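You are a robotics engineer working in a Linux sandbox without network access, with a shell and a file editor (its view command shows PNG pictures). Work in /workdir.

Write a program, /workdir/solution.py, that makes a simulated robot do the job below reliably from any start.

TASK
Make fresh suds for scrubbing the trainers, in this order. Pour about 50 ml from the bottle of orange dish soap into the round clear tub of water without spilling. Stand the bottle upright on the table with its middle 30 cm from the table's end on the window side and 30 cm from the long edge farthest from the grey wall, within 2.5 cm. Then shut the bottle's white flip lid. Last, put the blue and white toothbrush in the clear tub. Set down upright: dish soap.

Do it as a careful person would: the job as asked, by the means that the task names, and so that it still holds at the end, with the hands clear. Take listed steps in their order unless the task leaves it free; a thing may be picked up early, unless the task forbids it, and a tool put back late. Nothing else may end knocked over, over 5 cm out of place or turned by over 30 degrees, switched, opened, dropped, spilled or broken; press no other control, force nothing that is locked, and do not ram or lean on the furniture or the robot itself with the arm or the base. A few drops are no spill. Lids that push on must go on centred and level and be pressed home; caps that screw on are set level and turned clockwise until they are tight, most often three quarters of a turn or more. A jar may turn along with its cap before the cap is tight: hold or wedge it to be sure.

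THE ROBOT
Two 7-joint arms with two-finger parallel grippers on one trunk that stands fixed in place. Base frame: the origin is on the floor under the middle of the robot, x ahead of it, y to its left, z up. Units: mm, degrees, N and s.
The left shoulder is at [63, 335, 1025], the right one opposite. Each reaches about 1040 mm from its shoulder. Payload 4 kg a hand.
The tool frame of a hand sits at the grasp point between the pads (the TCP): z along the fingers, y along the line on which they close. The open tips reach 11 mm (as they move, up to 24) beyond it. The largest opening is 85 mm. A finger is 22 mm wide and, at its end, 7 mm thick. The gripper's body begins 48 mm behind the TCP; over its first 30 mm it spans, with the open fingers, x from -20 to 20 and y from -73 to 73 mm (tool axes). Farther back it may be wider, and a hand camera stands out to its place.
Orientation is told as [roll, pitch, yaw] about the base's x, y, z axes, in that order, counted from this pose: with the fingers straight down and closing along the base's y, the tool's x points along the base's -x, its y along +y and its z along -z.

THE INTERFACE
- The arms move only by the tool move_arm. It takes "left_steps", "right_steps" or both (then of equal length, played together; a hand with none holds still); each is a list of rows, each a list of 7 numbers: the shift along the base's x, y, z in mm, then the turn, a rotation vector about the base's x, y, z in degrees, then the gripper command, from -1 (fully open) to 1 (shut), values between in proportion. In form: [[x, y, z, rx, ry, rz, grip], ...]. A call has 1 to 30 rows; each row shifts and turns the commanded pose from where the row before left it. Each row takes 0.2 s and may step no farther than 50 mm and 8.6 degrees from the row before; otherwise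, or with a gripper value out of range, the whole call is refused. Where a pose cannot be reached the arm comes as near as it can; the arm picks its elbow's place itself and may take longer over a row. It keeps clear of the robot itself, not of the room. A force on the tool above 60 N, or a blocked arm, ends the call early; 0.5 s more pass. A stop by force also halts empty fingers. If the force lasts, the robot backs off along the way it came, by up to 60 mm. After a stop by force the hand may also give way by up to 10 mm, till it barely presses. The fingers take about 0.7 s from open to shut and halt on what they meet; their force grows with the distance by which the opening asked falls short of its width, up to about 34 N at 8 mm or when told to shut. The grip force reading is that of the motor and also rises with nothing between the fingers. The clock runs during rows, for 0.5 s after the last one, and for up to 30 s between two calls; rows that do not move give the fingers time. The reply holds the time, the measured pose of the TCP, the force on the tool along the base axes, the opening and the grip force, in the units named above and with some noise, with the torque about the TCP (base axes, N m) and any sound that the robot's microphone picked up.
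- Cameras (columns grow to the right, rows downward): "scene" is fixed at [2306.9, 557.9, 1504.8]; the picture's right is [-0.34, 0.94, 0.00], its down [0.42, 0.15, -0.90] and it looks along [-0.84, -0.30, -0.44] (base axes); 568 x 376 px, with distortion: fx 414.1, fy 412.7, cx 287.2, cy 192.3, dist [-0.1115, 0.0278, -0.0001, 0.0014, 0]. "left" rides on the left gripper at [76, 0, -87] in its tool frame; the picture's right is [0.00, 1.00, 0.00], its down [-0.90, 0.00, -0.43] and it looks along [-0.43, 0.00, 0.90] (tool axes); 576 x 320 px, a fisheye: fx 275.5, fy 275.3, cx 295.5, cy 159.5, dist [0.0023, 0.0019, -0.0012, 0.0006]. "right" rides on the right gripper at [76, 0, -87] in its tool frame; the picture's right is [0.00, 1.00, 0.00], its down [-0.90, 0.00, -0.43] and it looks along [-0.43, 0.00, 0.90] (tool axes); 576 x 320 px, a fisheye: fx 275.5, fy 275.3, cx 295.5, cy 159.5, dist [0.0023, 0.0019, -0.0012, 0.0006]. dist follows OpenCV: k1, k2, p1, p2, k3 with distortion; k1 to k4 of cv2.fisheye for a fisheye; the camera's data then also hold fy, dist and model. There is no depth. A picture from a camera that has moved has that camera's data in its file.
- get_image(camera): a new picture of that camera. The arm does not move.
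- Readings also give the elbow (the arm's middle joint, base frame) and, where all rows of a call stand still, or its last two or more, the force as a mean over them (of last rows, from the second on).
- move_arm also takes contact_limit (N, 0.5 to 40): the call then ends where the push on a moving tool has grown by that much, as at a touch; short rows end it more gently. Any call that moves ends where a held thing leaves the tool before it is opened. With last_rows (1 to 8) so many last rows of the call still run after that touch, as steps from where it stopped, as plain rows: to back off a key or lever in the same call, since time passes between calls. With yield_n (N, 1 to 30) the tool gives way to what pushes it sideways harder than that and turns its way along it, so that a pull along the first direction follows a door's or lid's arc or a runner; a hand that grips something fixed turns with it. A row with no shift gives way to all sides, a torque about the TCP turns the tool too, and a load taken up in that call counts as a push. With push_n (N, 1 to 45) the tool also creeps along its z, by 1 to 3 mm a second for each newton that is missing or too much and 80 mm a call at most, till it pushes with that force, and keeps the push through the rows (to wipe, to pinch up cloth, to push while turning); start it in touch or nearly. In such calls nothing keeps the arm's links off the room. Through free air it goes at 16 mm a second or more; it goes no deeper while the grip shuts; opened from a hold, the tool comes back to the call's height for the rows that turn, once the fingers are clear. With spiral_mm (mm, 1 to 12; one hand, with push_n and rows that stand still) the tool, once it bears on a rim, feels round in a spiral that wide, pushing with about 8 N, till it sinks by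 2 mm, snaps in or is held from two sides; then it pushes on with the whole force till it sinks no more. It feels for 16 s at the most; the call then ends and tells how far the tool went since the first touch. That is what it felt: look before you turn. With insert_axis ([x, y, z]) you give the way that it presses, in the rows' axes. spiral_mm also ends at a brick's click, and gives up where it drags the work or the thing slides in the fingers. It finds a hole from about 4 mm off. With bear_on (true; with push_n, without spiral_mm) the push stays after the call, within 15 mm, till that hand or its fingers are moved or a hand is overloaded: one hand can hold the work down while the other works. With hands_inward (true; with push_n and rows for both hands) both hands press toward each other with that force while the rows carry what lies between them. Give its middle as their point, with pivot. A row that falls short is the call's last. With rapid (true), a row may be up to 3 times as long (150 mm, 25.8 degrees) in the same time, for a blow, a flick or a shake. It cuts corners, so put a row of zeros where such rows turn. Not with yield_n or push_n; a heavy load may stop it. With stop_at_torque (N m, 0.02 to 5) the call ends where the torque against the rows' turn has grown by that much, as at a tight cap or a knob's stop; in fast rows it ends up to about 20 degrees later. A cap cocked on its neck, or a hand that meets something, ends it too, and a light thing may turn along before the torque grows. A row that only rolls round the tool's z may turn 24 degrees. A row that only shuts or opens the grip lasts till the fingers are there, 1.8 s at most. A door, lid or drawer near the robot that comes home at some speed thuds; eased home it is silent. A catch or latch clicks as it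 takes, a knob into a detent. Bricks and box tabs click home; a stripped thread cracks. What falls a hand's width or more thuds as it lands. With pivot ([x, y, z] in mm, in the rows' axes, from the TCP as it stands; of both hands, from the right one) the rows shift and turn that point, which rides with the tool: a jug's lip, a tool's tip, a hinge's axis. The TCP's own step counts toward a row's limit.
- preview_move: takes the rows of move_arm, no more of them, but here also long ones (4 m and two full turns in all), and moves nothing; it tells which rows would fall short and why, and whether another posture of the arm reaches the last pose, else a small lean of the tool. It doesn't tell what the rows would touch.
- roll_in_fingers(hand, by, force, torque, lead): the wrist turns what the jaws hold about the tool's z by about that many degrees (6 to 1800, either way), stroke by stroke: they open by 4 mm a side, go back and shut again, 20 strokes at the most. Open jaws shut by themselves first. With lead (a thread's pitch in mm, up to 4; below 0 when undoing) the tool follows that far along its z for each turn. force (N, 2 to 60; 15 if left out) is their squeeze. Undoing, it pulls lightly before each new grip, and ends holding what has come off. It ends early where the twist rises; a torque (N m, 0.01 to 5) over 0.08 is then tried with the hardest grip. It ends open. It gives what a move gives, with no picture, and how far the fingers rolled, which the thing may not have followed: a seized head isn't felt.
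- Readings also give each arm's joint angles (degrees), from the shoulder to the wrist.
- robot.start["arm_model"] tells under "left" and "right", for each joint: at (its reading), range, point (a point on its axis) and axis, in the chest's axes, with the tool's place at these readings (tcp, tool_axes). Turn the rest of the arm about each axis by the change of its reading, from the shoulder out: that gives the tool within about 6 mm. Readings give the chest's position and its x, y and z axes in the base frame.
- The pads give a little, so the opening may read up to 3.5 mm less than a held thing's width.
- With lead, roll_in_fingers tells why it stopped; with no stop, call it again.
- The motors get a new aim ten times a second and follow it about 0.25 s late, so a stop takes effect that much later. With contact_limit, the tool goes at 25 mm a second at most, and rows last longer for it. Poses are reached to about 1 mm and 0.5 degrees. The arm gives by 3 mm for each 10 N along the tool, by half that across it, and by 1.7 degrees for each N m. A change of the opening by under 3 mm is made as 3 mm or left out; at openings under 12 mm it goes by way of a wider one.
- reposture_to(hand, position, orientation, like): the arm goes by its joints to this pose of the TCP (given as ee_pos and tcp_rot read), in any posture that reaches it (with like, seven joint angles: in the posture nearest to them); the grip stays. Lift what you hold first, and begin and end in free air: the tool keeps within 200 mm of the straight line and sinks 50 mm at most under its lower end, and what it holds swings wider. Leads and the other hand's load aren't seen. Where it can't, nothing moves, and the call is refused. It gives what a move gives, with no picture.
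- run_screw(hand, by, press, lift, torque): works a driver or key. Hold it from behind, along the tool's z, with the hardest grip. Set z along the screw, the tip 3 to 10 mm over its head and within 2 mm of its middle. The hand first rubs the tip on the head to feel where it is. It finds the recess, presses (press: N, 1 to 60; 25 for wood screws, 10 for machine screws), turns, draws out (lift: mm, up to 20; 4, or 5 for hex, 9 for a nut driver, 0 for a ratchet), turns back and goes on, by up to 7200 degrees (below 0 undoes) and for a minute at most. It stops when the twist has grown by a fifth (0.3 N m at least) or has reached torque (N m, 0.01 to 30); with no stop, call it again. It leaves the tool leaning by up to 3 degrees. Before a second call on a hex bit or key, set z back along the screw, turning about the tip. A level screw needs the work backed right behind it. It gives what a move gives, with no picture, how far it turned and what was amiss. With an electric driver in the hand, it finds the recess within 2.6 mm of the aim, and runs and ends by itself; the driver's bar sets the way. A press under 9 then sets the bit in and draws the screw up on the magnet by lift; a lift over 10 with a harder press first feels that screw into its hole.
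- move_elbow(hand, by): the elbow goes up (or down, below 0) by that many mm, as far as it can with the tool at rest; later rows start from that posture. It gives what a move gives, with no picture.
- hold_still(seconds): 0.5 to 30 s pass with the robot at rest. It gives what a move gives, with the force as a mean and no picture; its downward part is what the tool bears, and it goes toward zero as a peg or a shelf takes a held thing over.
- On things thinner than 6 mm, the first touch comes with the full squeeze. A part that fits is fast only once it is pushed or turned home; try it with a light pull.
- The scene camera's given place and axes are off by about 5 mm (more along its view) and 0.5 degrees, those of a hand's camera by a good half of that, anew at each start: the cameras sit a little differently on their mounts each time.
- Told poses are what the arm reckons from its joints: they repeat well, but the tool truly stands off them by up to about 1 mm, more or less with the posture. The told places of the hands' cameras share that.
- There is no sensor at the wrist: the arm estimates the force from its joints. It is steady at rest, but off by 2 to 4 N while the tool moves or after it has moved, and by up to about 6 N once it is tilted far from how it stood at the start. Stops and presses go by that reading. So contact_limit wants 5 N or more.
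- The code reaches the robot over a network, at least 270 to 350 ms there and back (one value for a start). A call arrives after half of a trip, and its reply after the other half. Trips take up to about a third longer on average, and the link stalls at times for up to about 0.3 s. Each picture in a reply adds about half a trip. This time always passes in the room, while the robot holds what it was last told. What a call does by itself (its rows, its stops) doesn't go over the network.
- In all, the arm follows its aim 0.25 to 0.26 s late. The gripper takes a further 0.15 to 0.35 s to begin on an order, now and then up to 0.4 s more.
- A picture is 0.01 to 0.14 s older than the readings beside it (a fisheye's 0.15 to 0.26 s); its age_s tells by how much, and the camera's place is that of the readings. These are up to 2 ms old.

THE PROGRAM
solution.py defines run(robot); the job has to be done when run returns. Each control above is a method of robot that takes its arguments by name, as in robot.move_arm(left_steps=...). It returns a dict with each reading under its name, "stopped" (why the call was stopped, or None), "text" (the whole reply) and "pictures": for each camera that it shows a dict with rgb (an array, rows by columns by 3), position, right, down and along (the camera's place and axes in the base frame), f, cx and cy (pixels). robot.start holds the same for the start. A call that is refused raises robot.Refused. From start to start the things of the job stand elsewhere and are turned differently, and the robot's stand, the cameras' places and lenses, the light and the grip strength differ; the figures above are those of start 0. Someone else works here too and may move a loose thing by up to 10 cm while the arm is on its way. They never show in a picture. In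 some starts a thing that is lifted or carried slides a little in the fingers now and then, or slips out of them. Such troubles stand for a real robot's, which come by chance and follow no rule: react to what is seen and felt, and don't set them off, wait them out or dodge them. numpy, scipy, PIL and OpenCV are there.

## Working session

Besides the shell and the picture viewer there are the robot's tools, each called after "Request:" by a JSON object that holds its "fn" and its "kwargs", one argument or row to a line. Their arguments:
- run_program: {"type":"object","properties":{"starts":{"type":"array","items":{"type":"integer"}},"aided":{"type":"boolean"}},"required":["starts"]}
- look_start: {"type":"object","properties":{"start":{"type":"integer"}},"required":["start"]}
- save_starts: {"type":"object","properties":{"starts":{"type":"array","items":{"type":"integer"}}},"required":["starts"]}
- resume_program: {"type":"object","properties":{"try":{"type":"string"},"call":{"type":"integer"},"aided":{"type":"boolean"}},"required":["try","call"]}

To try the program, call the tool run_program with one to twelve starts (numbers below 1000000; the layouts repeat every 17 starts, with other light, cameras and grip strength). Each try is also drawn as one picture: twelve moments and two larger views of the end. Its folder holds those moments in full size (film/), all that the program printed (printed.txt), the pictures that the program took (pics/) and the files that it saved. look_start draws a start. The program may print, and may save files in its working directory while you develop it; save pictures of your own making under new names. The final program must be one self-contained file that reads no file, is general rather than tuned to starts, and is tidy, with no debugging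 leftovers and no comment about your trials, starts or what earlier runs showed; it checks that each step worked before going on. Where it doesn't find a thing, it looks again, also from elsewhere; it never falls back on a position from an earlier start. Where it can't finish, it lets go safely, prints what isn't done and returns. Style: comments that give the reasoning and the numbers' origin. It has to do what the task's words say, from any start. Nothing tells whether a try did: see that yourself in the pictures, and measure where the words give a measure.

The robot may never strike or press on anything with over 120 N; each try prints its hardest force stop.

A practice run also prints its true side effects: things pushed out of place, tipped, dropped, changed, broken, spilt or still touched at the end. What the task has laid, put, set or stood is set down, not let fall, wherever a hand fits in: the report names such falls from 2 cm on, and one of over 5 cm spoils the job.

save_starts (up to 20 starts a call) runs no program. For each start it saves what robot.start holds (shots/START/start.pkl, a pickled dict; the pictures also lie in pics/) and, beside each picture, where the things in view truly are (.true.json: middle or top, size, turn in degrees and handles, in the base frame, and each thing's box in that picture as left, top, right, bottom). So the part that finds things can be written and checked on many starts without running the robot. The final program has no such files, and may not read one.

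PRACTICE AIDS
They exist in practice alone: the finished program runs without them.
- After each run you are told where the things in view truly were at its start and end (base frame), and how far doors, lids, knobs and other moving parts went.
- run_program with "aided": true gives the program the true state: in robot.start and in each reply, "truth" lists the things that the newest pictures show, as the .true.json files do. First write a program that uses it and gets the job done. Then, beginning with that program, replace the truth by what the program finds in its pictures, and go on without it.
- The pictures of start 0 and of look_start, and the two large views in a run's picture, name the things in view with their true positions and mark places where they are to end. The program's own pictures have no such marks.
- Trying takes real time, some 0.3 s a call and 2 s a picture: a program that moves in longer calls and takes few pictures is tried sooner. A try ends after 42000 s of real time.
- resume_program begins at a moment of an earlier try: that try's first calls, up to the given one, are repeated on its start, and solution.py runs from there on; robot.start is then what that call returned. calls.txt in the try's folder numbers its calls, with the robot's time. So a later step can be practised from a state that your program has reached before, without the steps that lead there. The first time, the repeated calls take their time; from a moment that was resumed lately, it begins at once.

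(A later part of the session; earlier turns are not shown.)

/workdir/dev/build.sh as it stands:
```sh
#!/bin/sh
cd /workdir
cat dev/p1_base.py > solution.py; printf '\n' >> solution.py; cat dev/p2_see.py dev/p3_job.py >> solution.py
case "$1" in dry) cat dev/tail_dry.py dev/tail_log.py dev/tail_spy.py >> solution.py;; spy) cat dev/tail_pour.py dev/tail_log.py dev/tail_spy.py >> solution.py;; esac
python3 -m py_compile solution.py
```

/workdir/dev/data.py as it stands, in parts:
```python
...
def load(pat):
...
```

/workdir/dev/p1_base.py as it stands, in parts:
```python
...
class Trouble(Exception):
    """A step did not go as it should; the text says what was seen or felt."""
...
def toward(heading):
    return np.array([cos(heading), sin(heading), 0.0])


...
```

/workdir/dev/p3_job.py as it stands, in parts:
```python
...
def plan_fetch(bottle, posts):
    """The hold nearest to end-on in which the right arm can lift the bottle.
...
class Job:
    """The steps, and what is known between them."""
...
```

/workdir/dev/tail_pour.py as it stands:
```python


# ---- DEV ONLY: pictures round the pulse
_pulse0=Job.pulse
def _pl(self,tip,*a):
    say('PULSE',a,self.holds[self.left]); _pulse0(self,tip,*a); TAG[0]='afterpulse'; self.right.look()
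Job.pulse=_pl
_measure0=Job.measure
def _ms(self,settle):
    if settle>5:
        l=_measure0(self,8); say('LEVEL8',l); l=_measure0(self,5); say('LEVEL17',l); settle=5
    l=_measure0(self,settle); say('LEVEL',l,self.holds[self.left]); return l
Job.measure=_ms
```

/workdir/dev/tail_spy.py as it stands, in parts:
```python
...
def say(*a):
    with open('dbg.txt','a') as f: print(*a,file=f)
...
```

```bash
cd /workdir && cat dev/p2_see.py
```

```text
# ------------------------------------------------------------------ seeing
#
# Each thing is found by laying its known shape over a picture and seeking the
# place where the shape's outline meets the right steps in colour. A fit scores up
# to 1; it is believed above a mark midway between a thing's score and clutter's.

BLACK = 4.3   # the logarithm of a quarter of full brightness

Bottle = namedtuple("Bottle", "foot heading level")   # the heading of its long axis
Brush = namedtuple("Brush", "tip heading")            # it points with its head


class View:
    """A picture from a hand's fisheye camera, and the way from points to its pixels."""

    def __init__(self, picture):
        self.eye = np.array(picture["position"], float)
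        self.axes = np.array([picture["right"], picture["down"], picture["along"]], float)
        self.focal = np.array([picture["f"], picture["fy"]])
        self.centre = np.array([picture["cx"], picture["cy"]])
        self.bend = [*picture["dist"][::-1], 1.0]
        # Logarithms turn shade, exposure and colour cast into offsets, which drop
        # out of a step; the 8 keeps the grain of dark parts small.
        rgb = cv2.GaussianBlur(np.asarray(picture["rgb"], np.float32), (0, 0), 0.6)
        self.colour = np.log(rgb + 8)
        red, green, blue = self.colour.transpose(2, 0, 1)
        self.light = (red + green + blue) / 3
        self.warm = red - blue
        self.green = green - (red + blue) / 2
        # Orange has its green midway between its red and blue. The yellow tub, the
        # green tray and the red pot are warm too, but far from that.
        off_hue = np.maximum(abs(self.green - 0.02) - 0.05, 0)
        self.orange = np.clip(self.warm - 4 * off_hue, -0.1, 0.7) * (self.light > BLACK)
        # Likewise the toothbrush is cold without being green like the basin on the floor.
        self.blue = np.clip(-self.warm - 2 * np.maximum(self.green - 0.2, 0), -0.1, 1.0)

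    def pixels(self, spots):
        seen = (np.asarray(spots) - self.eye) @ self.axes.T
        aside = np.hypot(seen[..., 0], seen[..., 1]) + 1e-9
        angle = np.arctan2(aside, seen[..., 2])
        scale = angle * np.polyval(self.bend, angle ** 2) / aside
        return self.centre + self.focal * seen[..., :2] * scale[..., None]

    def at(self, image, spots):
        """An image's values where points show in it; NaN outside the picture."""
        pixels = self.pixels(spots).astype(np.float32)
        values = cv2.remap(image, pixels.reshape(-1, *pixels.shape[-2:]), None, cv2.INTER_LINEAR,
                           borderValue=(np.nan,) * 3)
        return values.reshape(pixels.shape[:-1] + image.shape[2:])

    def mean(self, image, spots):
        return np.nan_to_num(self.at(image, spots)).mean(axis=-1)

    def step(self, image, inner, outer, plain):
        """How plainly an image falls across an outline, from -1 to 1.

        Of a colour image, any change counts. No point counts for much more than a
        plain step, so that a long faint edge beats a short strong one.
        """
        fall = np.nan_to_num(self.at(image, inner) - self.at(image, outer))
        if image.ndim == 3:
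            fall = np.linalg.norm(fall, axis=-1)
        return np.tanh(fall / plain).mean(axis=-1)


def placed(x, y, heading, ahead, left, z):
    """Points given ahead of and to the left of a place that faces along a heading."""
    return np.stack(np.broadcast_arrays(x + ahead * cos(heading) - left * sin(heading),
                                        y + ahead * sin(heading) + left * cos(heading), z), axis=-1)


def circle(count):
    return np.arange(count) * 360.0 / count


def both_sides(count):
    return np.resize([1.0, -1.0], count)


def best_fit(score, guess, spread, rounds=14):
    """The parameters within guess +- spread that score best, and that score.

    A cloud of candidates is scored at once. The best of them breed the next cloud
    by steps as large as their own differences, so it shrinks as they come to agree.
    """
    random = np.random.default_rng(0)
    guess, spread = np.asarray(guess, float), np.asarray(spread, float)
    cloud = guess + spread * random.uniform(-1, 1, (5000, len(guess)))
    for _ in range(rounds):
        scores = score(*cloud.T[..., None])
        best = cloud[np.argsort(-scores)[:40]]
        parent, one, other = best[random.integers(len(best), size=(3, 300))]
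        brood = parent + (one - other) * random.uniform(0.1, 0.7, (300, 1))
        cloud = np.vstack([best, np.clip(brood, guess - spread, guess + spread)])
    return best[0], float(scores.max())


def find_goal(view):
    """Where the bottle is to stand, or None.

    The window is behind the robot and the grey wall on its left, so the measures
    count from the table's near right corner. There the brown floor is warmer than
    the lilac cloth along both edges.
    """
    along = np.linspace(10, 280, 28)

    def score(x, y, heading):
        spot = partial(placed, x, y, heading, z=TABLE)
        return np.mean([view.step(view.warm, floor, cloth, 0.1) for gap in (3, 10, 25)
                        for floor, cloth in ((spot(along, -gap), spot(along, gap)),
                                             (spot(-gap, along), spot(gap, along)))], axis=0)

    corner, fit = best_fit(score, [520, -500, 0], [220, 250, 12])
    return placed(*corner, FROM_EDGES, FROM_EDGES, TABLE) if fit > 0.62 else None


def bottle_outline(view, x, y, heading, level):
    """How well a bottle that stands there and is filled so far fits a picture."""
    eye = placed(0, 0, -heading, view.eye[0] - x, view.eye[1] - y, 0)
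    along = np.linspace(-0.95, 0.95, 12)

    def edge(image, plain, oval, part, low, high=None):
        # An oval's sides show where the lines of sight graze it.
        ahead, left = eye[..., 0] / oval[0], eye[..., 1] / oval[1]
        graze = np.degrees(np.arccos(1 / np.hypot(ahead, left).clip(1)))
        turn, upward = {"near": (graze * along, -1), "far": (180 + (180 - graze) * along, 1),
                        "sides": (graze * both_sides(len(along)), 0)}[part]
        angle = np.degrees(np.arctan2(left, ahead)) + turn
        height = low if high is None else low + (high - low) * (along + 1) / 2

        def rim(out):
            return placed(x, y, heading, (oval[0] + out) * cos(angle),
                          (oval[1] + out) * sin(angle), TABLE + height + upward * out)

        return sum(view.step(image, rim(-gap), rim(gap), plain) for gap in (1.2, 3.5)) / 2

    # The soap's surface is the plainest part, but could lie anywhere along the line
    # of sight; the foot and the cap, whose heights are known, fix the distance.
    wall, cap = np.array([BOTTLE_LONG, BOTTLE_SHORT]), (CAP_RADIUS, CAP_RADIUS)
    return (0.25 * edge(view.orange, 0.25, wall - WALL, "far", level)
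            + 0.15 * edge(view.colour, 0.2, wall - WALL, "near", level)
            + 0.15 * edge(view.orange, 0.2, wall - WALL, "sides", SOAP_FLOOR, level)
            + 0.15 * edge(view.colour, 0.2, wall, "sides", level, SHOULDER)
            + 0.15 * edge(view.colour, 0.2, wall - WALL, "near", WALL)
            + 0.10 * edge(view.colour, 0.3, cap, "near", CAP_FOOT)
            + 0.05 * edge(view.colour, 0.3, cap, "sides", CAP_FOOT, HINGE_UP))


def find_bottle(view, guess, spread):
    """The bottle, if it stands upright within spread of a guess; else None."""
    def orange_patch(x, y):
        ring = partial(placed, x, y, circle(18), left=0, z=TABLE + 60)
        return view.step(view.orange, ring(15), ring(70), 0.4)

    near, _ = best_fit(orange_patch, guess[:2], [spread, spread], rounds=3)
    (x, y, heading, level), fit = best_fit(partial(bottle_outline, view),
                                           [*near, 0, 105], [40, 40, 100, 65])
    return Bottle(above((x, y)), heading, level) if fit > 0.56 else None


def find_lid(view, bottle):
    """The heading from the lid's hinge across the cap, and how far the lid stands open."""
    def score(front, x, y, angle):
        def ring(radius):
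            out = HINGE_OUT + radius * cos(circle(24))
            return placed(x, y, front, out * cos(angle) - LID_THICKNESS * sin(angle) - HINGE_OUT,
                          radius * sin(circle(24)),
                          TABLE + HINGE_UP + out * sin(angle) + LID_THICKNESS * cos(angle))

        rim = sum(view.step(view.colour, ring(CAP_RADIUS - gap), ring(CAP_RADIUS + gap), 0.2)
                  for gap in (1.0, 2.5)) / 2
        tint = np.ptp(view.at(view.colour, ring(CAP_RADIUS / 2)), axis=-1)   # white has none
        return rim - 2 * np.nan_to_num(tint, nan=1).mean(axis=-1)

    fits = {front: best_fit(partial(score, front), [*bottle.foot[:2], 75], [4, 4, 75], rounds=6)
            for front in (bottle.heading, bottle.heading + 180)}
    front = max(fits, key=lambda heading: fits[heading][1])
    return front, fits[front][0][2]


def find_tub(view, guess, spread):
    """The middle of the clear tub's foot, or None.

    Its rim is paler and less blue than the cloth, and has no colour of its own. What
    it holds is darker than its wall, with soap in it or without.
    """
    def score(x, y):
        def ring(radius, height):
            return placed(x, y, circle(36), radius, 0, TABLE + height)

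        rim, cloth = ring(TUB_RIM + 1, TUB_HEIGHT), ring(TUB_RIM + 9, TUB_HEIGHT)
        wall, water = ring(TUB_FLOOR + 14, 25), ring(TUB_FLOOR, 25)
        steps = (view.step(view.light, rim, cloth, 0.1) + view.step(view.warm, rim, cloth, 0.05)
                 + view.step(view.light, wall, water, 0.1))
        return steps / 3 - view.mean(abs(view.green), rim)

    place, fit = best_fit(score, guess[:2], [spread, spread], rounds=8)
    return above(place) if fit > 0.38 else None


def find_sprayer(views, guess, spread):
    """The sprayer as posts (x, y, radius, height) to keep clear of, or None.

    Its black head is a bar 98 mm long on a collar. One picture leaves the height of
    a black patch open, so a point counts only if it is black in every view.
    """
    def score(x, y, heading):
        def black(ahead, left, height):
            spots = placed(x, y, heading, ahead, left, TABLE + height)
            light = np.max([view.at(view.light, spots) for view in views], axis=0)
            return np.nan_to_num((BLACK + 0.3 - light) / 0.5).clip(0, 1).mean(axis=-1)

        return (0.7 * black(np.linspace(-40, 40, 12), 3 * both_sides(12), SPRAYER_TOP - 13)
                + 0.3 * black(0, 0, np.linspace(180, 205, 4))
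                - black(62 * cos(circle(18)), 20 * sin(circle(18)), SPRAYER_TOP - 7))

    (x, y, heading), fit = best_fit(score, [*guess[:2], 0], [spread, spread, 100])
    head = [(*placed(x, y, heading, ahead, 0, 0)[:2], 16, SPRAYER_TOP) for ahead in (-35, 0, 35)]
    # The body, 34 mm in radius, stands 8 mm toward one of the head's ends.
    return [(x, y, 42, 160), *head] if fit > 0.6 else None


def find_brush(view, guess, spread, height=BRUSH_RADIUS, slope=0.0):
    """The toothbrush, with the middle of its handle that high and its head down a slope."""
    def blue_patch(x, y):
        return view.mean(view.blue, placed(x, y, circle(12), 7 + 3 * both_sides(12), 0,
                                           TABLE + height))

    patch, _ = best_fit(blue_patch, guess[:2], [spread, spread], rounds=4)

    def line(heading, along, aside, ahead, left=0):
        return placed(*patch, heading, along + ahead * cos(slope), aside + left,
                      TABLE + height - ahead * sin(slope))

    def score(*place):
        # From the handle's middle: blue to 57 mm either way, a white inlay toward
        # the tail, and the white neck from 57 to 97 mm toward the head.
        spots = partial(line, *place)
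        handle, side = np.linspace(-50, 50, 12), both_sides(12)
        neck, thumb, inlay = 77 + handle / 3, 30 + handle / 3, -17 + handle / 3
        return (2 * view.step(view.blue, spots(handle, 4 * side), spots(handle, 12 * side), 0.5)
                + 2 * view.step(view.blue, spots(handle), spots(handle, 25 * side), 0.5)
                + view.step(view.blue, spots(52 * side), spots(62 * side), 0.5)
                + view.step(view.light, spots(neck), spots(neck, 9 * side), 0.2)
                + view.step(view.blue, spots(thumb), spots(inlay), 0.3)) / 7

    # One end at a time, since the handle alone fits nearly as well the wrong way round.
    (heading, _, _), _ = best_fit(score, [0, 0, 0], [200, 60, 12], rounds=6)
    place, fit = max((best_fit(score, [heading + turn, 0, 0], [15, 60, 12], rounds=10)
                      for turn in (0, 180)), key=lambda found: found[1])
    return Brush(line(*place, BRUSH_BLUE), place[0]) if fit > 0.45 else None


def lace_beside(view, brush, from_tip):
    """The share of the fingers' ground beside the toothbrush that is not bare cloth."""
    def ground(along, aside):
        ahead, left = np.meshgrid(-along, np.r_[aside, -aside])
        return view.at(view.warm, placed(*brush.tip[:2], brush.heading, ahead, left, TABLE + 2))

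    # The beige lace is warmer than the cloth, which is most of what lies around.
    cloth = np.nanpercentile(ground(np.arange(0, BRUSH_LENGTH, 4), np.arange(15, 60, 4)), 35)
    under = ground(from_tip + np.arange(-15, 16, 2), np.arange(10, 27, 2))
    return float(np.mean(under > cloth + 0.12))


def find_held_bottle(view, place, heading):
    """A bottle held near a place with its right side to the camera, or None.

    It can slide and lean between the pads, but only across the line of sight. So
    the soap's outline tells its foot, its lean along the heading and its level.
    """
    long, short = BOTTLE_LONG - WALL, BOTTLE_SHORT - WALL
    ends = long * both_sides(16)
    low = np.linspace(15, 60, 16)      # the heights that the hand leaves in view
    round_front = np.linspace(25, 155, 16)
    free_end = np.linspace(25, 55, 16)   # the part of the oval beyond the fingertips

    def score(ahead, up, lean, level):
        def spot(along, aside, height):
            return placed(*place[:2], heading, ahead + along * cos(lean) + height * sin(lean), aside,
                          place[2] + up + height * cos(lean) - along * sin(lean))

        def side(out):
            return spot(ends + out * np.sign(ends), 0, low)

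        def floor(out):
            return spot(long * cos(round_front), -short * sin(round_front), SOAP_FLOOR - out)

        def surface(out):
            # Seen from below, the soap ends at the surface's near rim; else at its far rim.
            rim = np.sign(view.eye[2] - place[2] - up - level) * short * sin(free_end)
            along = long * cos(free_end)
            return spot(along, rim, level + along * np.tan(np.radians(lean)) + out)

        return np.mean([view.step(view.orange, edge(-gap), edge(gap), 0.5)
                        for edge in (side, floor, surface) for gap in (1.0, 4.0)], axis=0)

    (ahead, up, lean, level), fit = best_fit(score, [0, -10, 0, 100], [30, 35, 15, 55], rounds=24)
    foot = placed(*place[:2], heading, ahead, 0, place[2] + up)
    return (foot, lean, level) if fit > 0.3 else None
```

```bash
cd /workdir && sed -n 1,310p dev/p3_job.py
```

```text
# ------------------------------------------------------------------ plans

# Where the cameras look down on the table from, first choice first. From 500 mm up
# one picture takes in a hand's half of the job, and the hand is over everything.
LOOKOUTS = {
    "right": [looking((x, y, 1270), (x, y, TABLE), toward(0))
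              for x, y in ((680, -250), (620, -80), (560, -380))],
    "left": [looking((x, y, 1230), (x + 60, aim, TABLE), toward(0))
             for x, y, aim in ((560, 280, 280), (560, 420, 380), (620, 190, 220))]}

# The bottle is carried with its foot 50 mm over the sprayer. The hands meet on the
# robot's midline, where both can lie level and face each other.
CARRY = SPRAYER_TOP + 50
MEETING, MEETING_HEADING = above((480, 0), CARRY), 95.0
# The level is read a little higher, where the right camera has the pale wall behind it.
SHOW, SHOW_HEADING = above((640, 130), CARRY + 60), -15.0
GRIP_DIP = 10.0      # the fingers point this far down, which lifts the wrist over the pots
FETCH_HEIGHT = 150.0  # and the hand's underside clears their 85 mm
POUR_HEIGHT = 100.0  # about the middle of the soap in the lying bottle
HANDS_APART = 48.0   # two hands on the bottle: a finger's width, and as much again to spare
MOVED = 24.0         # three times what the two cameras differ by on a thing that stands still
SPOUT_OVER_TABLE = 175.0   # the pouring hand reaches 73 mm lower, and clears tray and brushes

# How a hand has the bottle: the TCP's height over its foot and depth past its axis,
# and the angles by which the fingers are turned from its long axis and from level.
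Hold = namedtuple("Hold", "height deep askew dip")


def width_across(askew):
    return 2 * math.hypot(BOTTLE_SHORT * cos(askew), BOTTLE_LONG * sin(askew))


def fresh_hold(height, askew=0.0):
    """The bottle's near end stays 38 mm from the TCP, 10 mm short of the palm."""
    return Hold(height, 38 - width_across(90 - askew) / 2, askew, GRIP_DIP)


def holding(foot, heading, hold):
    """The hand's pose on an upright bottle whose long axis has that heading."""
    heading += hold.askew
    return Pose(foot + UP * hold.height + hold.deep * toward(heading), pointing(heading, hold.dip))


def facing_away(heading):
    """Of the two headings of a long axis, that which leads away from the right arm."""
    return wrap(heading - 30, 180) + 30


def plan_fetch(bottle, posts):
    """The hold nearest to end-on in which the right arm can lift the bottle.

    At 60 degrees askew the bottle is 78 mm wide, and only just fits the jaws.
    """
    heading = facing_away(bottle.heading)
    for askew in sorted(range(-60, 61, 2), key=abs):
        hold = fresh_hold(FETCH_HEIGHT, askew)
        pose = holding(bottle.foot, heading, hold)
        if (in_reach("right", pose, loaded=True) and in_reach("right", backed(pose, 85))
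                and clearance(hand_balls("right", pose), posts) > 0):
            return heading, hold
    raise Trouble("the bottle stands where the right hand can't take it")


def tipped(tub, heading, hold, tilt):
    """The left hand's pose with the bottle tipped to its right, over the bottle's broad side.

    So the pads lie over and under the bottle and fix its tilt, the open lid is
    beside the stream, and the spout is over the tub's middle when the soap runs.
    """
    upright = holding(above(tub, SPOUT_OVER_TABLE - hold.height), heading, hold)
    return Pose(upright.at + (SPOUT - hold.height + 5) * toward(heading + 90),
                rotation(toward(heading), tilt) @ upright.axes)


def plan_pour(tub, hold, posts):
    """The left hand's heading for the pour; at -30 degrees its joints are mid-range."""
    for heading in (-30, -15, -45, 0, 15):
        pose = tipped(tub, heading, hold, 95)
        if (all(in_reach("left", stage, loaded=True) for stage in (pose, shifted(pose, UP * 220)))
                and clearance(hand_balls("left", pose), posts) > 25):
            return heading
    raise Trouble("the tub stands where the left hand can't pour into it")


def plan_pulse(level, amount):
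    """The onset, the tilt beyond it and the rows to stay there, for an amount of soap.

    About 5 degrees beyond the onset, half a degree of error changes the flow by
    only a twentieth. The two rows there and back pour as much as 1.3 at rest.
    """
    ramps = 1.3
    rows = max(round(amount / (FLOW * math.sqrt(5) * ROW_TIME) - ramps), 0)
    beyond = (amount / ((rows + ramps) * ROW_TIME * FLOW)) ** 2
    sinking = ONSET_PER_MM * amount / ML_PER_MM / 2   # the onset grows as the soap runs out
    return ONSET_EMPTY - ONSET_PER_MM * level, min(beyond + sinking, 8.4), rows


def along_path(poses, count=6):
    return [between(first, second, share) for first, second in zip(poses, poses[1:])
            for share in np.linspace(0, 1, count)]


def twist(pose):
    """How far the hanging left hand is rolled from its last joint's mid-range."""
    outward = backed(pose, WRIST).at - SHOULDERS["left"]
    return wrap(heading_of(pose.axes[:, 0]) - heading_of(outward))


BrushPlan = namedtuple("BrushPlan", "pick carry put")

# The toothbrush is longer than the tub is wide. It goes in head first, to 6 mm short
# of the floor's far edge, and lies on the rim; each end is let go 4 mm over its rest.
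BRUSH_TIP_IN = np.array([6 - TUB_FLOOR, 12.0])               # outward, up
BRUSH_ON_RIM = np.array([TUB_RIM, TUB_HEIGHT + BRUSH_RADIUS + 4])
BRUSH_SLOPE = heading_of(BRUSH_ON_RIM - BRUSH_TIP_IN)


def brush_moves(brush, tub, from_tip, flip, lean, tail, roll):
    """The left hand's poses for one way of taking the toothbrush and laying it in.

    The fingers lean along the brush at the pick. In the tub its tail points along
    a heading, and it is rolled about its length.
    """
    ahead = toward(brush.heading)
    axes = tool_axes(flip * (ahead * cos(lean) + UP * sin(lean)), ahead * sin(lean) - UP * cos(lean))
    # The nearly shut tips reach 23.5 mm past the TCP; their lower corner stays 2 mm up.
    tips = above(brush.tip - from_tip * ahead, 2 + 11 * abs(sin(lean)))
    pick = Pose(tips - 23.5 * axes[:, 2], axes)
    down = -toward(tail) * cos(BRUSH_SLOPE) - UP * sin(BRUSH_SLOPE)
    laid = rotation(down, roll) @ tool_axes(down, unit(UP - down * down[2])) @ tool_axes(ahead, UP).T
    tip = tub + BRUSH_TIP_IN[0] * toward(tail) + BRUSH_TIP_IN[1] * UP
    put = Pose(tip + laid @ (pick.at - brush.tip), laid @ axes)
    # Its tip passes 30 mm over the rim; much higher, the hanging hand is out of reach.
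    lift = UP * (TUB_HEIGHT + 30)
    return BrushPlan(pick, [shifted(pick, lift), shifted(put, lift - UP * BRUSH_TIP_IN[1])], put)


def plan_brush(brush, tub, posts, laces):
    """The simplest way to move the toothbrush that keeps hand and brush off the sprayer.

    laces tells, for each place on the handle, how much lace the fingers would meet.
    The tail is to point left or toward the robot: tray and yellow tub crowd the rest.
    """
    def effort(way):
        from_tip, _, lean, tail, roll = way
        return (400 * laces[from_tip] + 0.15 * abs(from_tip - 105)   # it balances at 105
                + abs(lean) + 0.7 * abs(roll) + 0.1 * abs(tail - 135))

    ways = itertools.product(laces, (1, -1), (0, 12, -12, 24, -24), range(60, 211, 15),
                             (0, 15, -15, 30, -30))
    length = brush.tip - np.outer(np.linspace(0, BRUSH_LENGTH, 9), toward(brush.heading))
    best, least = None, math.inf
    for way in sorted(ways, key=effort):
        if effort(way) >= least:
            break
        plan = pick, carry, put = brush_moves(brush, tub, *way)
        # The last joint has 175 degrees either way, and must not be led the wrong way round.
        if (max(abs(twist(pick)), abs(twist(put))) > 135 or abs(twist(put) - twist(pick)) > 160
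                or not in_reach("left", put)):
            continue
        carried = along_path([pick, *carry, put])
        empty = (along_path([shifted(pick, UP * SPRAYER_TOP), backed(pick, 90), pick], 4)
                 + along_path([put, backed(put, 70), LOOKOUTS["left"][0]]))
        if not all(in_reach("left", pose) for pose in carried + empty):
            continue
        in_hand = (length - pick.at) @ pick.axes
        spots = np.vstack([pose.at + in_hand @ pose.axes.T for pose in carried])
        brush_gap = clearance(np.c_[spots, np.full(len(spots), BRUSH_RADIUS)], posts)
        hand_gap = clearance(np.vstack([hand_balls("left", pose) for pose in carried + empty]), posts)
        cost = effort(way) + 3 * max(40 - hand_gap, 0) + 3 * max(20 - brush_gap, 0)
        if hand_gap > 5 and cost < least:
            best, least = plan, cost
    if best is None:
        raise Trouble("the toothbrush lies where the left hand can't take it")
    return best


# ------------------------------------------------------------------ the job

class Job:
    """The steps, and what is known between them."""

    def __init__(self, robot):
        readings = dict(robot.start)
        self.left, self.right = Arm(robot, "left", readings), Arm(robot, "right", readings)
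        self.goal = self.tub = self.bottle = None
        self.posts = []
        self.holds = {}   # for the arms that have the bottle
        self.poured = 0.0

    def search(self, arm, what, finder, lookouts):
        """Look from one pose after another until a thing is found."""
        for pose in lookouts:
            if gap_between(arm.pose, pose) > 3:
                arm.move(pose)
            found = finder(arm.look())
            if found is not None:
                return found
        raise Trouble(f"{what} could not be seen")

    def retry(self, step, times=3):
        """Take a step that begins by looking, and again if it goes wrong."""
        for left in reversed(range(times)):
            try:
                return step()
            except Trouble as trouble:
                if not left or self.holds:
                    raise
                print(f"Once more: {trouble}.")

    # --- Looking round

    def survey(self):
        left, right = self.left, self.right
        for arm in (right, left):
            arm.camera_forward()
        self.goal = self.search(right, "the table's corner", find_goal, LOOKOUTS["right"])
        self.bottle = self.search(right, "the bottle", lambda view: find_bottle(view, (700, -80), 300),
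                                  LOOKOUTS["right"])
        self.tub = self.search(left, "the tub", lambda view: find_tub(view, (720, 260), 260),
                               LOOKOUTS["left"])
        for poses in zip(LOOKOUTS["right"], LOOKOUTS["left"]):
            views = [self.search(arm, "the table", lambda view: view, [pose])
                     for arm, pose in zip((right, left), poses)]
            self.posts = find_sprayer(views, (660, 110), 260) or []
            if self.posts:
                break
        # Level hands want the wrists turned over, which keeps them off their limits.
        left.reposture(self.left_waiting(), like=[0, 30, 0, 110, 90, -75, -40])
        right.reposture(Pose(above((700, -200), 410), pointing(30, GRIP_DIP)),
                        like=[0, 50, 0, 100, 0, -60, 0])

    @staticmethod
    def left_waiting():
        return Pose(MEETING + (0, 200, 130), pointing(-70, GRIP_DIP))

    def look_at_bottle(self):
        """Find the standing bottle near where it was, and return the view of it.

        From above and aslant, the oval shows its heading and the lid its side.
        """
        for _ in range(3):
            foot, axis = self.bottle.foot, facing_away(self.bottle.heading)
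            heading = min(axis - 45 if axis > 20 else axis + 45, 60)
            lookouts = [looking(foot - back * toward(heading + turn) + UP * high, foot + UP * 110)
                        for turn, back, high in ((0, 200, 400), (-25, 230, 430), (0, 280, 500))]

            def finder(view):
                bottle = find_bottle(view, foot, 140)
                return bottle and (bottle, view)

            self.bottle, view = self.search(self.right, "the standing bottle", finder, lookouts)
            if apart(self.bottle.foot, foot) < 30:   # else it is off the picture's middle
                break
        return view

    # --- Handling the bottle

    def has_bottle(self, arm):
        return 2 * BOTTLE_SHORT - 6 < arm.read("width") < 2 * BOTTLE_LONG - 2

    def let_go(self, arm):
        """Open, and draw the fingers back until they are clear of the bottle."""
        arm.grip(OPEN)
        self.holds.pop(arm, None)
        arm.move(backed(arm.pose, 100), speed=100)

    def fetch_bottle(self):
        """Take the bottle in the right hand and lift it over the other things."""
        arm = self.right
        self.look_at_bottle()
        foot = self.bottle.foot
        heading, hold = plan_fetch(self.bottle, self.posts)
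        grasp = holding(foot, heading, hold)
        arm.move(shifted(backed(grasp, 90), UP * 10))
        # A last look from here tells whether it is still there, and is truer sideways.
        seen = find_bottle(arm.look(), foot, 30)
        sideways = grasp.axes[:, 1]
        if seen is None or apart(seen.foot, foot) > 30 or abs((seen.foot - foot) @ sideways) > 12:
            arm.move(shifted(arm.pose, UP * 130))
            raise Trouble("the bottle is no longer where it was")
        grasp = shifted(grasp, sideways * ((seen.foot - foot) @ sideways))
        try:
            arm.move(backed(grasp, 70), grasp, speed=70)
            arm.grip(SHUT)
            if not self.has_bottle(arm):
                raise Trouble(f"the fingers closed to {arm.read('width'):.0f} mm, not on the bottle")
            arm.move(shifted(grasp, UP * 100), speed=120)
        except Trouble:
            if self.has_bottle(arm):
                self.touch_down(arm, arm.pose.at[2] - grasp.at[2] + 10)
            self.let_go(arm)
            raise
        # The jaws turn a skew bottle part of the way to end-on; its width tells how far.
        angles = np.linspace(0, hold.askew, 31)
        askew = min(angles, key=lambda angle: abs(width_across(angle) - arm.read("width")))
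        self.holds[arm] = hold._replace(askew=askew)
        high = Pose(above(grasp.at, CARRY + hold.height),
                    pointing(min(heading + hold.askew, 60), GRIP_DIP))
        arm.move(high)

    def pass_bottle(self, giver, taker, height):
        """Pass the bottle from hand to hand; the giver lets go only once the taker has it."""
        headings = {self.right: MEETING_HEADING, self.left: MEETING_HEADING - 180}
        giver.move(holding(MEETING, headings[giver], self.holds[giver]))
        hold = fresh_hold(height)
        grasp = holding(MEETING, headings[taker], hold)
        if not self.has_bottle(giver):
            raise Trouble(f"the bottle is no longer in the {giver.side} hand")
        try:
```

```bash
cd /workdir && sed -n 310,600p dev/p3_job.py
```

```text
        try:
            taker.move(backed(grasp, 95))
            taker.move(grasp, speed=80)
            taker.grip(SHUT)
            if not self.has_bottle(taker):
                raise Trouble(f"the {taker.side} hand did not get hold of the bottle")
        except Trouble:
            self.let_go(taker)
            raise
        self.holds[taker] = hold
        self.let_go(giver)

    def take_bottle_back(self):
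        """The right hand takes it over the left one, or under it if it has slid far down."""
        height = self.holds[self.left].height
        self.right.move(Pose(MEETING + (20, -200, 150), pointing(80, GRIP_DIP)))
        over = max(height + HANDS_APART, FETCH_HEIGHT)
        self.pass_bottle(self.left, self.right, over if over < SHOULDER - 20 else height - HANDS_APART)
        self.left.move(self.left_waiting())

    def touch_down(self, arm, depth):
        """Lower the bottle until the table bears it.

        The felt force wavers by 4 N in motion, so 6 N is the least to go by, and a
        touch is believed only if it is felt twice at one height.
        """
        lowest, last = arm.pose.at[2] - depth, math.inf
        for _ in range(5):
            if not arm.feel(-UP * max(arm.pose.at[2] - lowest, 8), 6):
                break
            if abs(arm.pose.at[2] - last) < 4:
                return
            last = arm.pose.at[2]
        raise Trouble("the table was not felt under the bottle")

    def set_down(self, arm, place):
        """Stand the bottle, with the hand turned as far inward as the loaded arm allows."""
        hold = self.holds[arm]
        for heading in np.linspace(45 if arm is self.right else -45, 0, 16):
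            pose = holding(place, heading - hold.askew, hold)
            if all(in_reach(arm.side, shifted(pose, UP * up), loaded=True) for up in (0, CARRY)):
                break
        # The last 45 mm are felt out, as the bottle may have slid down in the fingers.
        arm.move(shifted(pose, UP * CARRY), shifted(pose, UP * 45))
        self.touch_down(arm, 70)
        self.let_go(arm)
        self.bottle = self.bottle._replace(foot=place, heading=heading - hold.askew)

    # --- Pouring

    def measure(self, settle):
        """Show the bottle to the right camera; read its level and how it sits in the hand.

        From just under the surface's height, the level is a sharp line.
        """
        left, right, hold = self.left, self.right, self.holds[self.left]
        sight = 230 * toward(SHOW_HEADING + 90)
        eye = SHOW - sight + UP * (self.bottle.level - 25)
        lookouts = [looking(eye + UP * up, eye + sight + UP * (up - 60)) for up in (0, -15, 15)]
        moves = [partial(left.move, holding(SHOW, SHOW_HEADING, hold)), partial(right.move, lookouts[0])]
        # Whichever hand is in the middle makes room first.
        for move in moves if left.pose.at[1] < SHOW[1] else moves[::-1]:
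            move()
        left.wait(settle)
        foot, lean, level = self.search(right, "the soap's level",
                                        lambda view: find_held_bottle(view, SHOW, SHOW_HEADING), lookouts)
        grip = rotation(toward(SHOW_HEADING + 90), -lean) @ (left.pose.at - foot)
        self.holds[left] = Hold(grip[2], grip @ toward(SHOW_HEADING), 0.0, hold.dip - lean)
        return level

    def watch_tub(self):
        """Where the right camera sees the tub now. It looks from over the sprayer."""
        lookouts = [looking(self.tub - 300 * toward(side) + UP * 450, self.tub + UP * 130)
                    for side in (65, 45, 80)]
        return self.search(self.right, "the tub", lambda view: find_tub(view, self.tub, 140), lookouts)

    def pour_once(self, level, amount):
        """Take the bottle to the tub, pour about that much and right it again."""
        left, hold = self.left, self.holds[self.left]
        for _ in range(4):
            heading = plan_pour(self.tub, hold, self.posts)
            tip = partial(tipped, self.tub, heading, hold)
            upright = shifted(tip(0), UP * (CARRY + hold.height - SPOUT_OVER_TABLE))
            halfway = shifted(tip(45), UP * 90)
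            left.move(upright)
            try:
                left.move(halfway, tip(70), spin=25)   # nothing runs before 85
                # The tub is looked for at the last moment, in case it has been moved.
                aimed_at, self.tub = self.tub, self.watch_tub()
                if apart(self.tub, aimed_at) < MOVED:
                    return self.pulse(tip, *plan_pulse(level, amount))
            finally:
                left.move(halfway, upright, spin=25)
        raise Trouble("the tub does not stay in one place")

    def pulse(self, tip, onset, beyond, rows):
        """Tip the bottle past the onset and back in one call, which no delay can stretch."""
        arm = self.left
        arm.move(tip(onset - 5), spin=12)
        arm.wait(1.5)   # the thick soap creeps up to the neck
        tilts = [onset] + [onset + beyond] * (rows + 1) + [onset, onset - 7, onset - 14]
        axes = [arm.pose.axes] + [tip(tilt).axes for tilt in tilts]
        stopped = arm.play([np.r_[0, 0, 0, turn_between(*pair)] for pair in zip(axes, axes[1:])])
        if stopped:
            raise Trouble(f"the pour was cut short ({stopped})")
        arm.wait(1.5)   # the last drops fall while the spout is over the tub

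    def pour_soap(self):
        self.survey()
        self.retry(self.fetch_bottle, 4)
        self.pass_bottle(self.right, self.left, POUR_HEIGHT)
        full = level = self.measure(settle=1)
        # Soap can be added but not taken back. So no pour is meant to give over three
        # quarters of the dose, which leaves room for soap that runs a third faster.
        for _ in range(4):
            self.pour_once(level, min(DOSE - self.poured, 0.75 * DOSE))
            level = self.measure(settle=8)   # the film has to run off the wall first
            self.poured = (full - level) * ML_PER_MM
            if self.poured > 0.9 * DOSE:
                break
        print(f"The level has sunk by {full - level:.1f} mm: {self.poured:.0f} ml are poured.")
        if abs(self.poured - DOSE) > 0.2 * DOSE:
            return f"{self.poured:.0f} ml were poured instead of {DOSE:.0f}"

    # --- Standing the bottle and shutting it

    def view_of_bottle_in_place(self, share=0.7):
        """See that the bottle is at its place, and put it there again if it is not.

        It may be off by a share of the tolerance; the rest is kept for the error in
        seeing the table's corner.
        """
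        for _ in range(3):
            view = self.look_at_bottle()
            if apart(self.bottle.foot, self.goal) < share * PLACE_TOLERANCE:
                return view
            self.retry(self.fetch_bottle)
            self.set_down(self.right, self.goal)
        raise Trouble("the bottle does not stay at its place")

    def stand_bottle(self):
        self.take_bottle_back()
        self.set_down(self.right, self.goal)
        self.view_of_bottle_in_place(share=0.5)   # shutting the lid may nudge it yet

    def press_lid(self):
        """Fold the lid over with the shut fingertips, and press it until it clicks."""
        arm = self.right
        front, angle = find_lid(self.view_of_bottle_in_place(), self.bottle)
        hinge = self.bottle.foot - HINGE_OUT * toward(front) + UP * HINGE_UP

        def fingertip(heading, ahead, up):
            # The tips' lower edge is 24 mm past the TCP and 11 mm under it.
            axes = pointing(heading, 20)
            return Pose(hinge + ahead * toward(front) + UP * up - axes @ (-11, 0, 24), axes)

        headings = [heading for heading in range(-45, 76, 3)
                    if in_reach("right", fingertip(heading, 28, 0))]
        tip = partial(fingertip, min(headings, key=lambda heading: abs(wrap(heading - front))))
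        # The tips start 36 mm behind the lid and meet it 28 mm from its hinge. They end
        # over its far half, 10 mm past the bottle's axis and well within its foot.
        start = tip(28 * cos(angle) - 36 * sin(angle), 28 * sin(angle) + 36 * cos(angle))
        arm.grip(SHUT)
        try:
            arm.move(backed(start, 40), start, speed=120)
            arm.heard = ""
            arm.move(tip(-14, 28), tip(28, 24), speed=30)
            for force in (15, 25, 35, 40):   # no harder than its catch needs
                arm.feel(-UP * 22, force, step=1.5)
                if "click" in arm.heard:
                    return
                if arm.pose.at[2] < tip(28, 0).at[2]:
                    break
            raise Trouble("the lid did not click")
        finally:
            clear = tip(28, 55)
            arm.move(clear, speed=40)
            arm.move(backed(clear, 90))
            arm.grip(OPEN)

    def shut_lid(self):
        self.retry(self.press_lid)
        _, angle = find_lid(self.view_of_bottle_in_place(), self.bottle)
        if angle > 45:
            return f"the lid clicked but looks {angle:.0f} degrees open"

    # --- The toothbrush

    def brush_in_tub(self, view):
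        """Whether the toothbrush is seen lying on the rim with its head in the tub."""
        height = BRUSH_TIP_IN[1] - 4 + BRUSH_BLUE * sin(BRUSH_SLOPE)
        brush = find_brush(view, self.tub, 130, height, BRUSH_SLOPE)
        return brush is not None and apart(brush.tip, self.tub) < TUB_RIM

    def move_brush(self):
        arm = self.left

        def finder(view):
            brush = find_brush(view, (660, 300), 260)
            return brush and (brush, view)

        self.tub = self.search(arm, "the tub", lambda view: find_tub(view, self.tub, 140),
                               LOOKOUTS["left"])
        brush, view = self.search(arm, "the toothbrush", finder, LOOKOUTS["left"])
        laces = {from_tip: lace_beside(view, brush, from_tip) for from_tip in range(95, 156, 15)}
        pick, carry, put = plan_brush(brush, self.tub, self.posts, laces)
        try:
            arm.jaws = jaws_for(36)   # 11 mm to spare each side, and little room for a lace
            arm.move(shifted(pick, UP * SPRAYER_TOP), backed(pick, 90))
            # A last look from here tells whether it is still there, and is truer sideways.
            seen = find_brush(arm.look(), pick.at, 30)
            if (seen is None or apart(seen.tip, brush.tip) > 20
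                    or abs(wrap(seen.heading - brush.heading)) > 8):
                raise Trouble("the toothbrush is no longer where it was")
            across = toward(seen.heading + 90)
            pick = shifted(pick, across * ((seen.tip - pick.at) @ across))
            arm.move(backed(pick, 15), speed=120)
            arm.move(pick, speed=40)
            arm.grip(SHUT)
            if not BRUSH_RADIUS < arm.read("width") < 2.5 * BRUSH_RADIUS:
                raise Trouble(f"the fingers closed to {arm.read('width'):.0f} mm, not on the toothbrush")
            arm.move(*carry, speed=120, spin=30)
            # A tub that can't be made out now is hidden by the hand, and so still under it.
            tub = find_tub(self.right.look(), self.tub, 140)
            if tub is not None and apart(tub, self.tub) > MOVED:
                raise Trouble("the tub is no longer where it was")
            arm.move(put, speed=50)
            arm.grip(jaws_for(26))
            arm.move(backed(put, 70), speed=80)
        except Trouble:
            if arm.jaws == SHUT and arm.read("width") > BRUSH_RADIUS:
                arm.move(carry[0], pick, speed=60)   # it is laid back, not let fall
            arm.grip(jaws_for(36))
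            arm.move(Pose(above(arm.pose.at, SPRAYER_TOP + 25), arm.pose.axes), speed=120)
            raise
        finally:
            arm.move(LOOKOUTS["left"][0])
            arm.grip(OPEN)
        self.search(arm, "the toothbrush in the tub", lambda view: self.brush_in_tub(view) or None,
                    LOOKOUTS["left"][:2])

    def put_brush(self):
        self.left.reposture(LOOKOUTS["left"][0], like=[20, 10, 20, 95, 0, 55, 0])
        self.watch_tub()   # the right hand takes its post before the left one sets out
        self.retry(self.move_brush, 4)
        self.view_of_bottle_in_place()   # it must not have been moved meanwhile
        self.right.move(shifted(self.right.pose, (-50, 0, 130)))

    # --- Giving up

    def free_hands(self):
        """Stand the bottle if a hand still has it, so that nothing is let fall."""
        for arm in list(self.holds):
            if not self.has_bottle(arm):
                arm.grip(OPEN)
                del self.holds[arm]
        if self.left in self.holds:
            try:
                self.take_bottle_back()
            except Trouble:   # the cloth is bare between the tub and the table's left edge
                self.set_down(self.left, self.tub + (0, 150, 0))
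        if self.right in self.holds:
            self.set_down(self.right, self.goal)


def run(robot):
    job = Job(robot)
    steps = [("pouring the soap", job.pour_soap),
             ("standing the bottle", job.stand_bottle),
             ("shutting the lid", job.shut_lid),
             ("putting the toothbrush in the tub", job.put_brush)]
    for done, (name, step) in enumerate(steps):
        try:
            flaw = step()
        except Trouble as trouble:
            print(f"Stopped: {trouble}.")
            print("Not done: " + "; ".join(name for name, _ in steps[done:]) + ".")
            try:
                job.free_hands()
            except Trouble as further:
                print(f"The bottle could not be set down: {further}.")
            return
        print(f"Not as asked: {name}: {flaw}." if flaw else f"Done: {name}.")
```

```bash
cd /workdir && cat dev/tail_dry.py dev/tail_log.py dev/tail_spy.py dev/d.sh && sh dev/build.sh dry && ls runs | tail -8
```

```text
# ---- DEV ONLY: no tilt
_tipped=tipped
def tipped(tub,heading,hold,tilt):
    p=_tipped(tub,heading,hold,0 if tilt!=95 else 95)
    return p if tilt in(0,95) else shifted(p,UP*60)
def _pulse(self,tip,*a): say('PULSE',a); self.fake=15
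Job.pulse=_pulse
_measure=Job.measure
def _m(self,settle):
    l=_measure(self,1); say('LEVEL',l,self.holds[self.left]); return l-getattr(self,'fake',0)
Job.measure=_m


# ---- DEV ONLY: log finders
def _wrapf(n):
    f=globals()[n]
    def g(*a,**k):
        _LAST[0]=[]; r=f(*a,**k); say('   >',n,str(r if n!='plan_brush' else (r.pick.at,r.put.at,r.pick.axes[:,2],r.put.axes[:,2],a[3])).replace('\n','').replace('np.float64','').replace('array',''),'fit',_LAST[0]); return r
    globals()[n]=g
_LAST=[[]]; _bf=best_fit
def best_fit(*a,**k):
    r=_bf(*a,**k); _LAST[0].append(round(r[1],2)); return r
np.set_printoptions(precision=1,suppress=True,legacy='1.25')
for _n in('find_goal','find_bottle','find_lid','find_tub','find_sprayer','find_brush','find_held_bottle','plan_fetch','plan_pour','plan_pulse','plan_brush'): _wrapf(_n)


# ---- DEV ONLY
import pickle as _pk, time
def say(*a):
    with open('dbg.txt','a') as f: print(*a,file=f)
TAG=['']
class Spy:
    def __init__(s,robot):
        s.r=robot; s.start=robot.start; s.Refused=robot.Refused; s.log=[]; s.t0=time.time(); s.last=robot.start; s.truth={}; s.n=0
        s.note(robot.start)
        for c,p in robot.start['pictures'].items(): s.log.append(dict(tag='start',cam=c,pic=p,truth=robot.start.get('truth'),state=s.state()))
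    def state(s): return {k:v for k,v in s.last.items() if k not in('pictures','text','arm_model','truth')}
    def note(s,r):
        t=r.get('truth') or []
        for x in (t['things'] if isinstance(t,dict) else t): s.truth[x['name']]=x
    def __getattr__(s,name):
        def f(**k):
            import inspect
            who='/'.join(x.function for x in reversed(inspect.stack(0)[2:7]) if x.function not in('run','<module>','call','play','<lambda>','_run'))
            try: r=getattr(s.r,name)(**k)
            except s.Refused as e: say('REFUSED',name,e); raise
            s.n+=1; s.note(r)
            if 'left_ee_pos' in r: s.last=r
            if name=='get_image':
                s.log.append(dict(tag=TAG[0] or who,cam=k['camera'],pic=r['pictures'][k['camera']],truth=r.get('truth'),state=s.state())); TAG[0]=''
                say(f"#{s.n} [{time.time()-s.t0:.0f}] PIC {len(s.log)-1} {k['camera']} {s.log[-1]['tag']}")
            else:
                h='left' if 'left_steps' in k or k.get('hand')=='left' else 'right'
                extra=[l for l in r['text'].splitlines() if any(w in l.lower() for w in('sound','click','thud','short','hear'))]
                say(f"#{s.n} [{time.time()-s.t0:.0f}] t={r.get('time')} {who} {name if name!='move_arm' else len(k[h+'_steps'])} {h} p={r.get(h+'_ee_pos')} F={r.get(h+'_force')} {r.get(h+'_mean force') or ''} w={r.get(h+'_width')} q={np.round(r.get(h+'_joint angles',[])).astype(int).tolist()} el={np.round(r.get(h+'_elbow',[])).astype(int).tolist()} {r['stopped'] or ''} {extra or ''}")
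            return r
        return f
    def save(s): _pk.dump(s.log,open('log.pkl','wb'))
_run=run
def run(robot):
    global SPY
    SPY=Spy(robot)
    try: _run(SPY)
    except Exception:
        import traceback; say(traceback.format_exc()); print(traceback.format_exc()[-600:])
    finally: SPY.save()
#!/bin/sh
# usage: d.sh RUN grep-from-pattern nlines
sed "s/_run_code\///; s/ F=/ F/; s/, /,/g; s/the force on the tool changed.*/CONTACT/; s/; the commanded pose.*//; s/'name': //; s/stopped in row/ST/; s/ el=\[[^]]*\]//" runs/$1/dbg.txt | sed -n "/$2/,\$p" | cut -c1-170 | head -${3:-30}
014_start46
014_start9
015_start0
015_start18
015_start3
015_start31
015_start33
015_start9
```

Request:
{"fn": "look_start", "kwargs": {
  "start": 24
}}

```text
start 24: the simulator could not run this start; take another
```

```bash
cd /workdir && ls shots && python3 - <<'E'
import pickle
for n in [0,1,2,3,4,5,6,8,9,10,11,12]:
    s=pickle.load(open(f'shots/{n}/start.pkl','rb'))
    print(n,s['left_ee_pos'],s['right_ee_pos'])
E
```

```text
0
1
10
11
12
13
14
15
16
2
3
4
5
6
8
9
0 [350.4, 136.6, 1207.1] [423.1, -179.2, 1116.5]
1 [417.9, 192.0, 1152.3] [430.6, -160.9, 1116.3]
2 [382.5, 255.5, 1195.2] [365.6, -87.4, 1150.0]
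3 [319.6, 196.8, 1221.8] [453.3, -72.9, 1116.1]
4 [438.1, 138.8, 1141.5] [349.5, -139.4, 1173.6]
5 [419.2, 188.6, 1116.4] [355.9, -121.3, 1205.7]
6 [377.1, 262.7, 1141.7] [362.1, -104.3, 1155.9]
8 [344.1, 151.3, 1181.9] [356.8, -118.4, 1194.3]
9 [403.0, 364.6, 1182.5] [456.2, -52.3, 1161.2]
10 [353.7, 128.5, 1158.9] [423.7, -180.5, 1135.8]
11 [412.2, 203.1, 1116.4] [434.0, -151.6, 1116.3]
12 [423.9, 177.7, 1141.6] [350.4, -136.7, 1166.3]
```

```bash
cd /workdir && cat > dev/tail_fault.py <<'E'


# ---- DEV ONLY: faults in the program's own estimates
_F={418:'survey',382:'look',438:'pulse',419:'tub',377:'place',344:'near',354:'back'}
_FAULT=[None]; _USED=set()
def _once(name,key=None):
    if _FAULT[0]==name and (key or name) not in _USED:
        _USED.add(key or name); say('FAULT',name,key); return True
_init=Job.__init__
def _i(self,robot):
    _init(self,robot); _FAULT[0]=_F.get(round(robot.start['left_ee_pos'][0]-0.01)); print('FAULT',_FAULT[0])
Job.__init__=_i
_survey=Job.survey
def _s(self):
    _survey(self)
    if _once('survey'):
        self.bottle=self.bottle._replace(foot=self.bottle.foot+(70,-70,0)); self.tub=self.tub+(-70,70,0)
Job.survey=_s
_lab=Job.look_at_bottle
def _l(self):
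    v=_lab(self)
    if _once('look'): self.bottle=self.bottle._replace(foot=self.bottle.foot+(-40,50,0))
    if _once('near'): self.bottle=self.bottle._replace(foot=self.bottle.foot+90*toward(plan_fetch(self.bottle,self.posts)[0]+plan_fetch(self.bottle,self.posts)[1].askew))
    return v
Job.look_at_bottle=_l
_pb=plan_brush
def plan_brush(brush,tub,posts,laces):
    if _once('look','brush'): brush=brush._replace(tip=brush.tip+(-30,40,0))
    return _pb(brush,tub,posts,laces)
_search=Job.search
def _se(self,arm,what,finder,lookouts):
    r=_search(self,arm,what,finder,lookouts)
    if what=='the tub' and arm is self.left and self.poured and _once('tub'): r=r+(-50,50,0)
    return r
Job.search=_se
_p2=Job.pulse
def _pu(self,*a):
    if _once('pulse'): raise Trouble('forced')
    return _p2(self,*a)
Job.pulse=_pu
_sd=Job.set_down
def _d(self,arm,place):
    if _once('place'): place=place+(-25,-20,0)
    return _sd(self,arm,place)
Job.set_down=_d
_tb=Job.take_bottle_back
def _t(self):
    if _FAULT[0]=='back': raise Trouble('forced')
    return _tb(self)
Job.take_bottle_back=_t
E
cat > dev/build.sh <<'E'
#!/bin/sh
cd /workdir
cat dev/p1_base.py > solution.py; printf '\n' >> solution.py; cat dev/p2_see.py dev/p3_job.py >> solution.py
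case "$1" in dry) cat dev/tail_dry.py dev/tail_log.py dev/tail_spy.py >> solution.py;; fault) cat dev/tail_dry.py dev/tail_fault.py dev/tail_log.py dev/tail_spy.py >> solution.py;; spy) cat dev/tail_pour.py dev/tail_log.py dev/tail_spy.py >> solution.py;; esac
python3 -m py_compile solution.py
E
sh dev/build.sh fault
```

```text
(no output)
```

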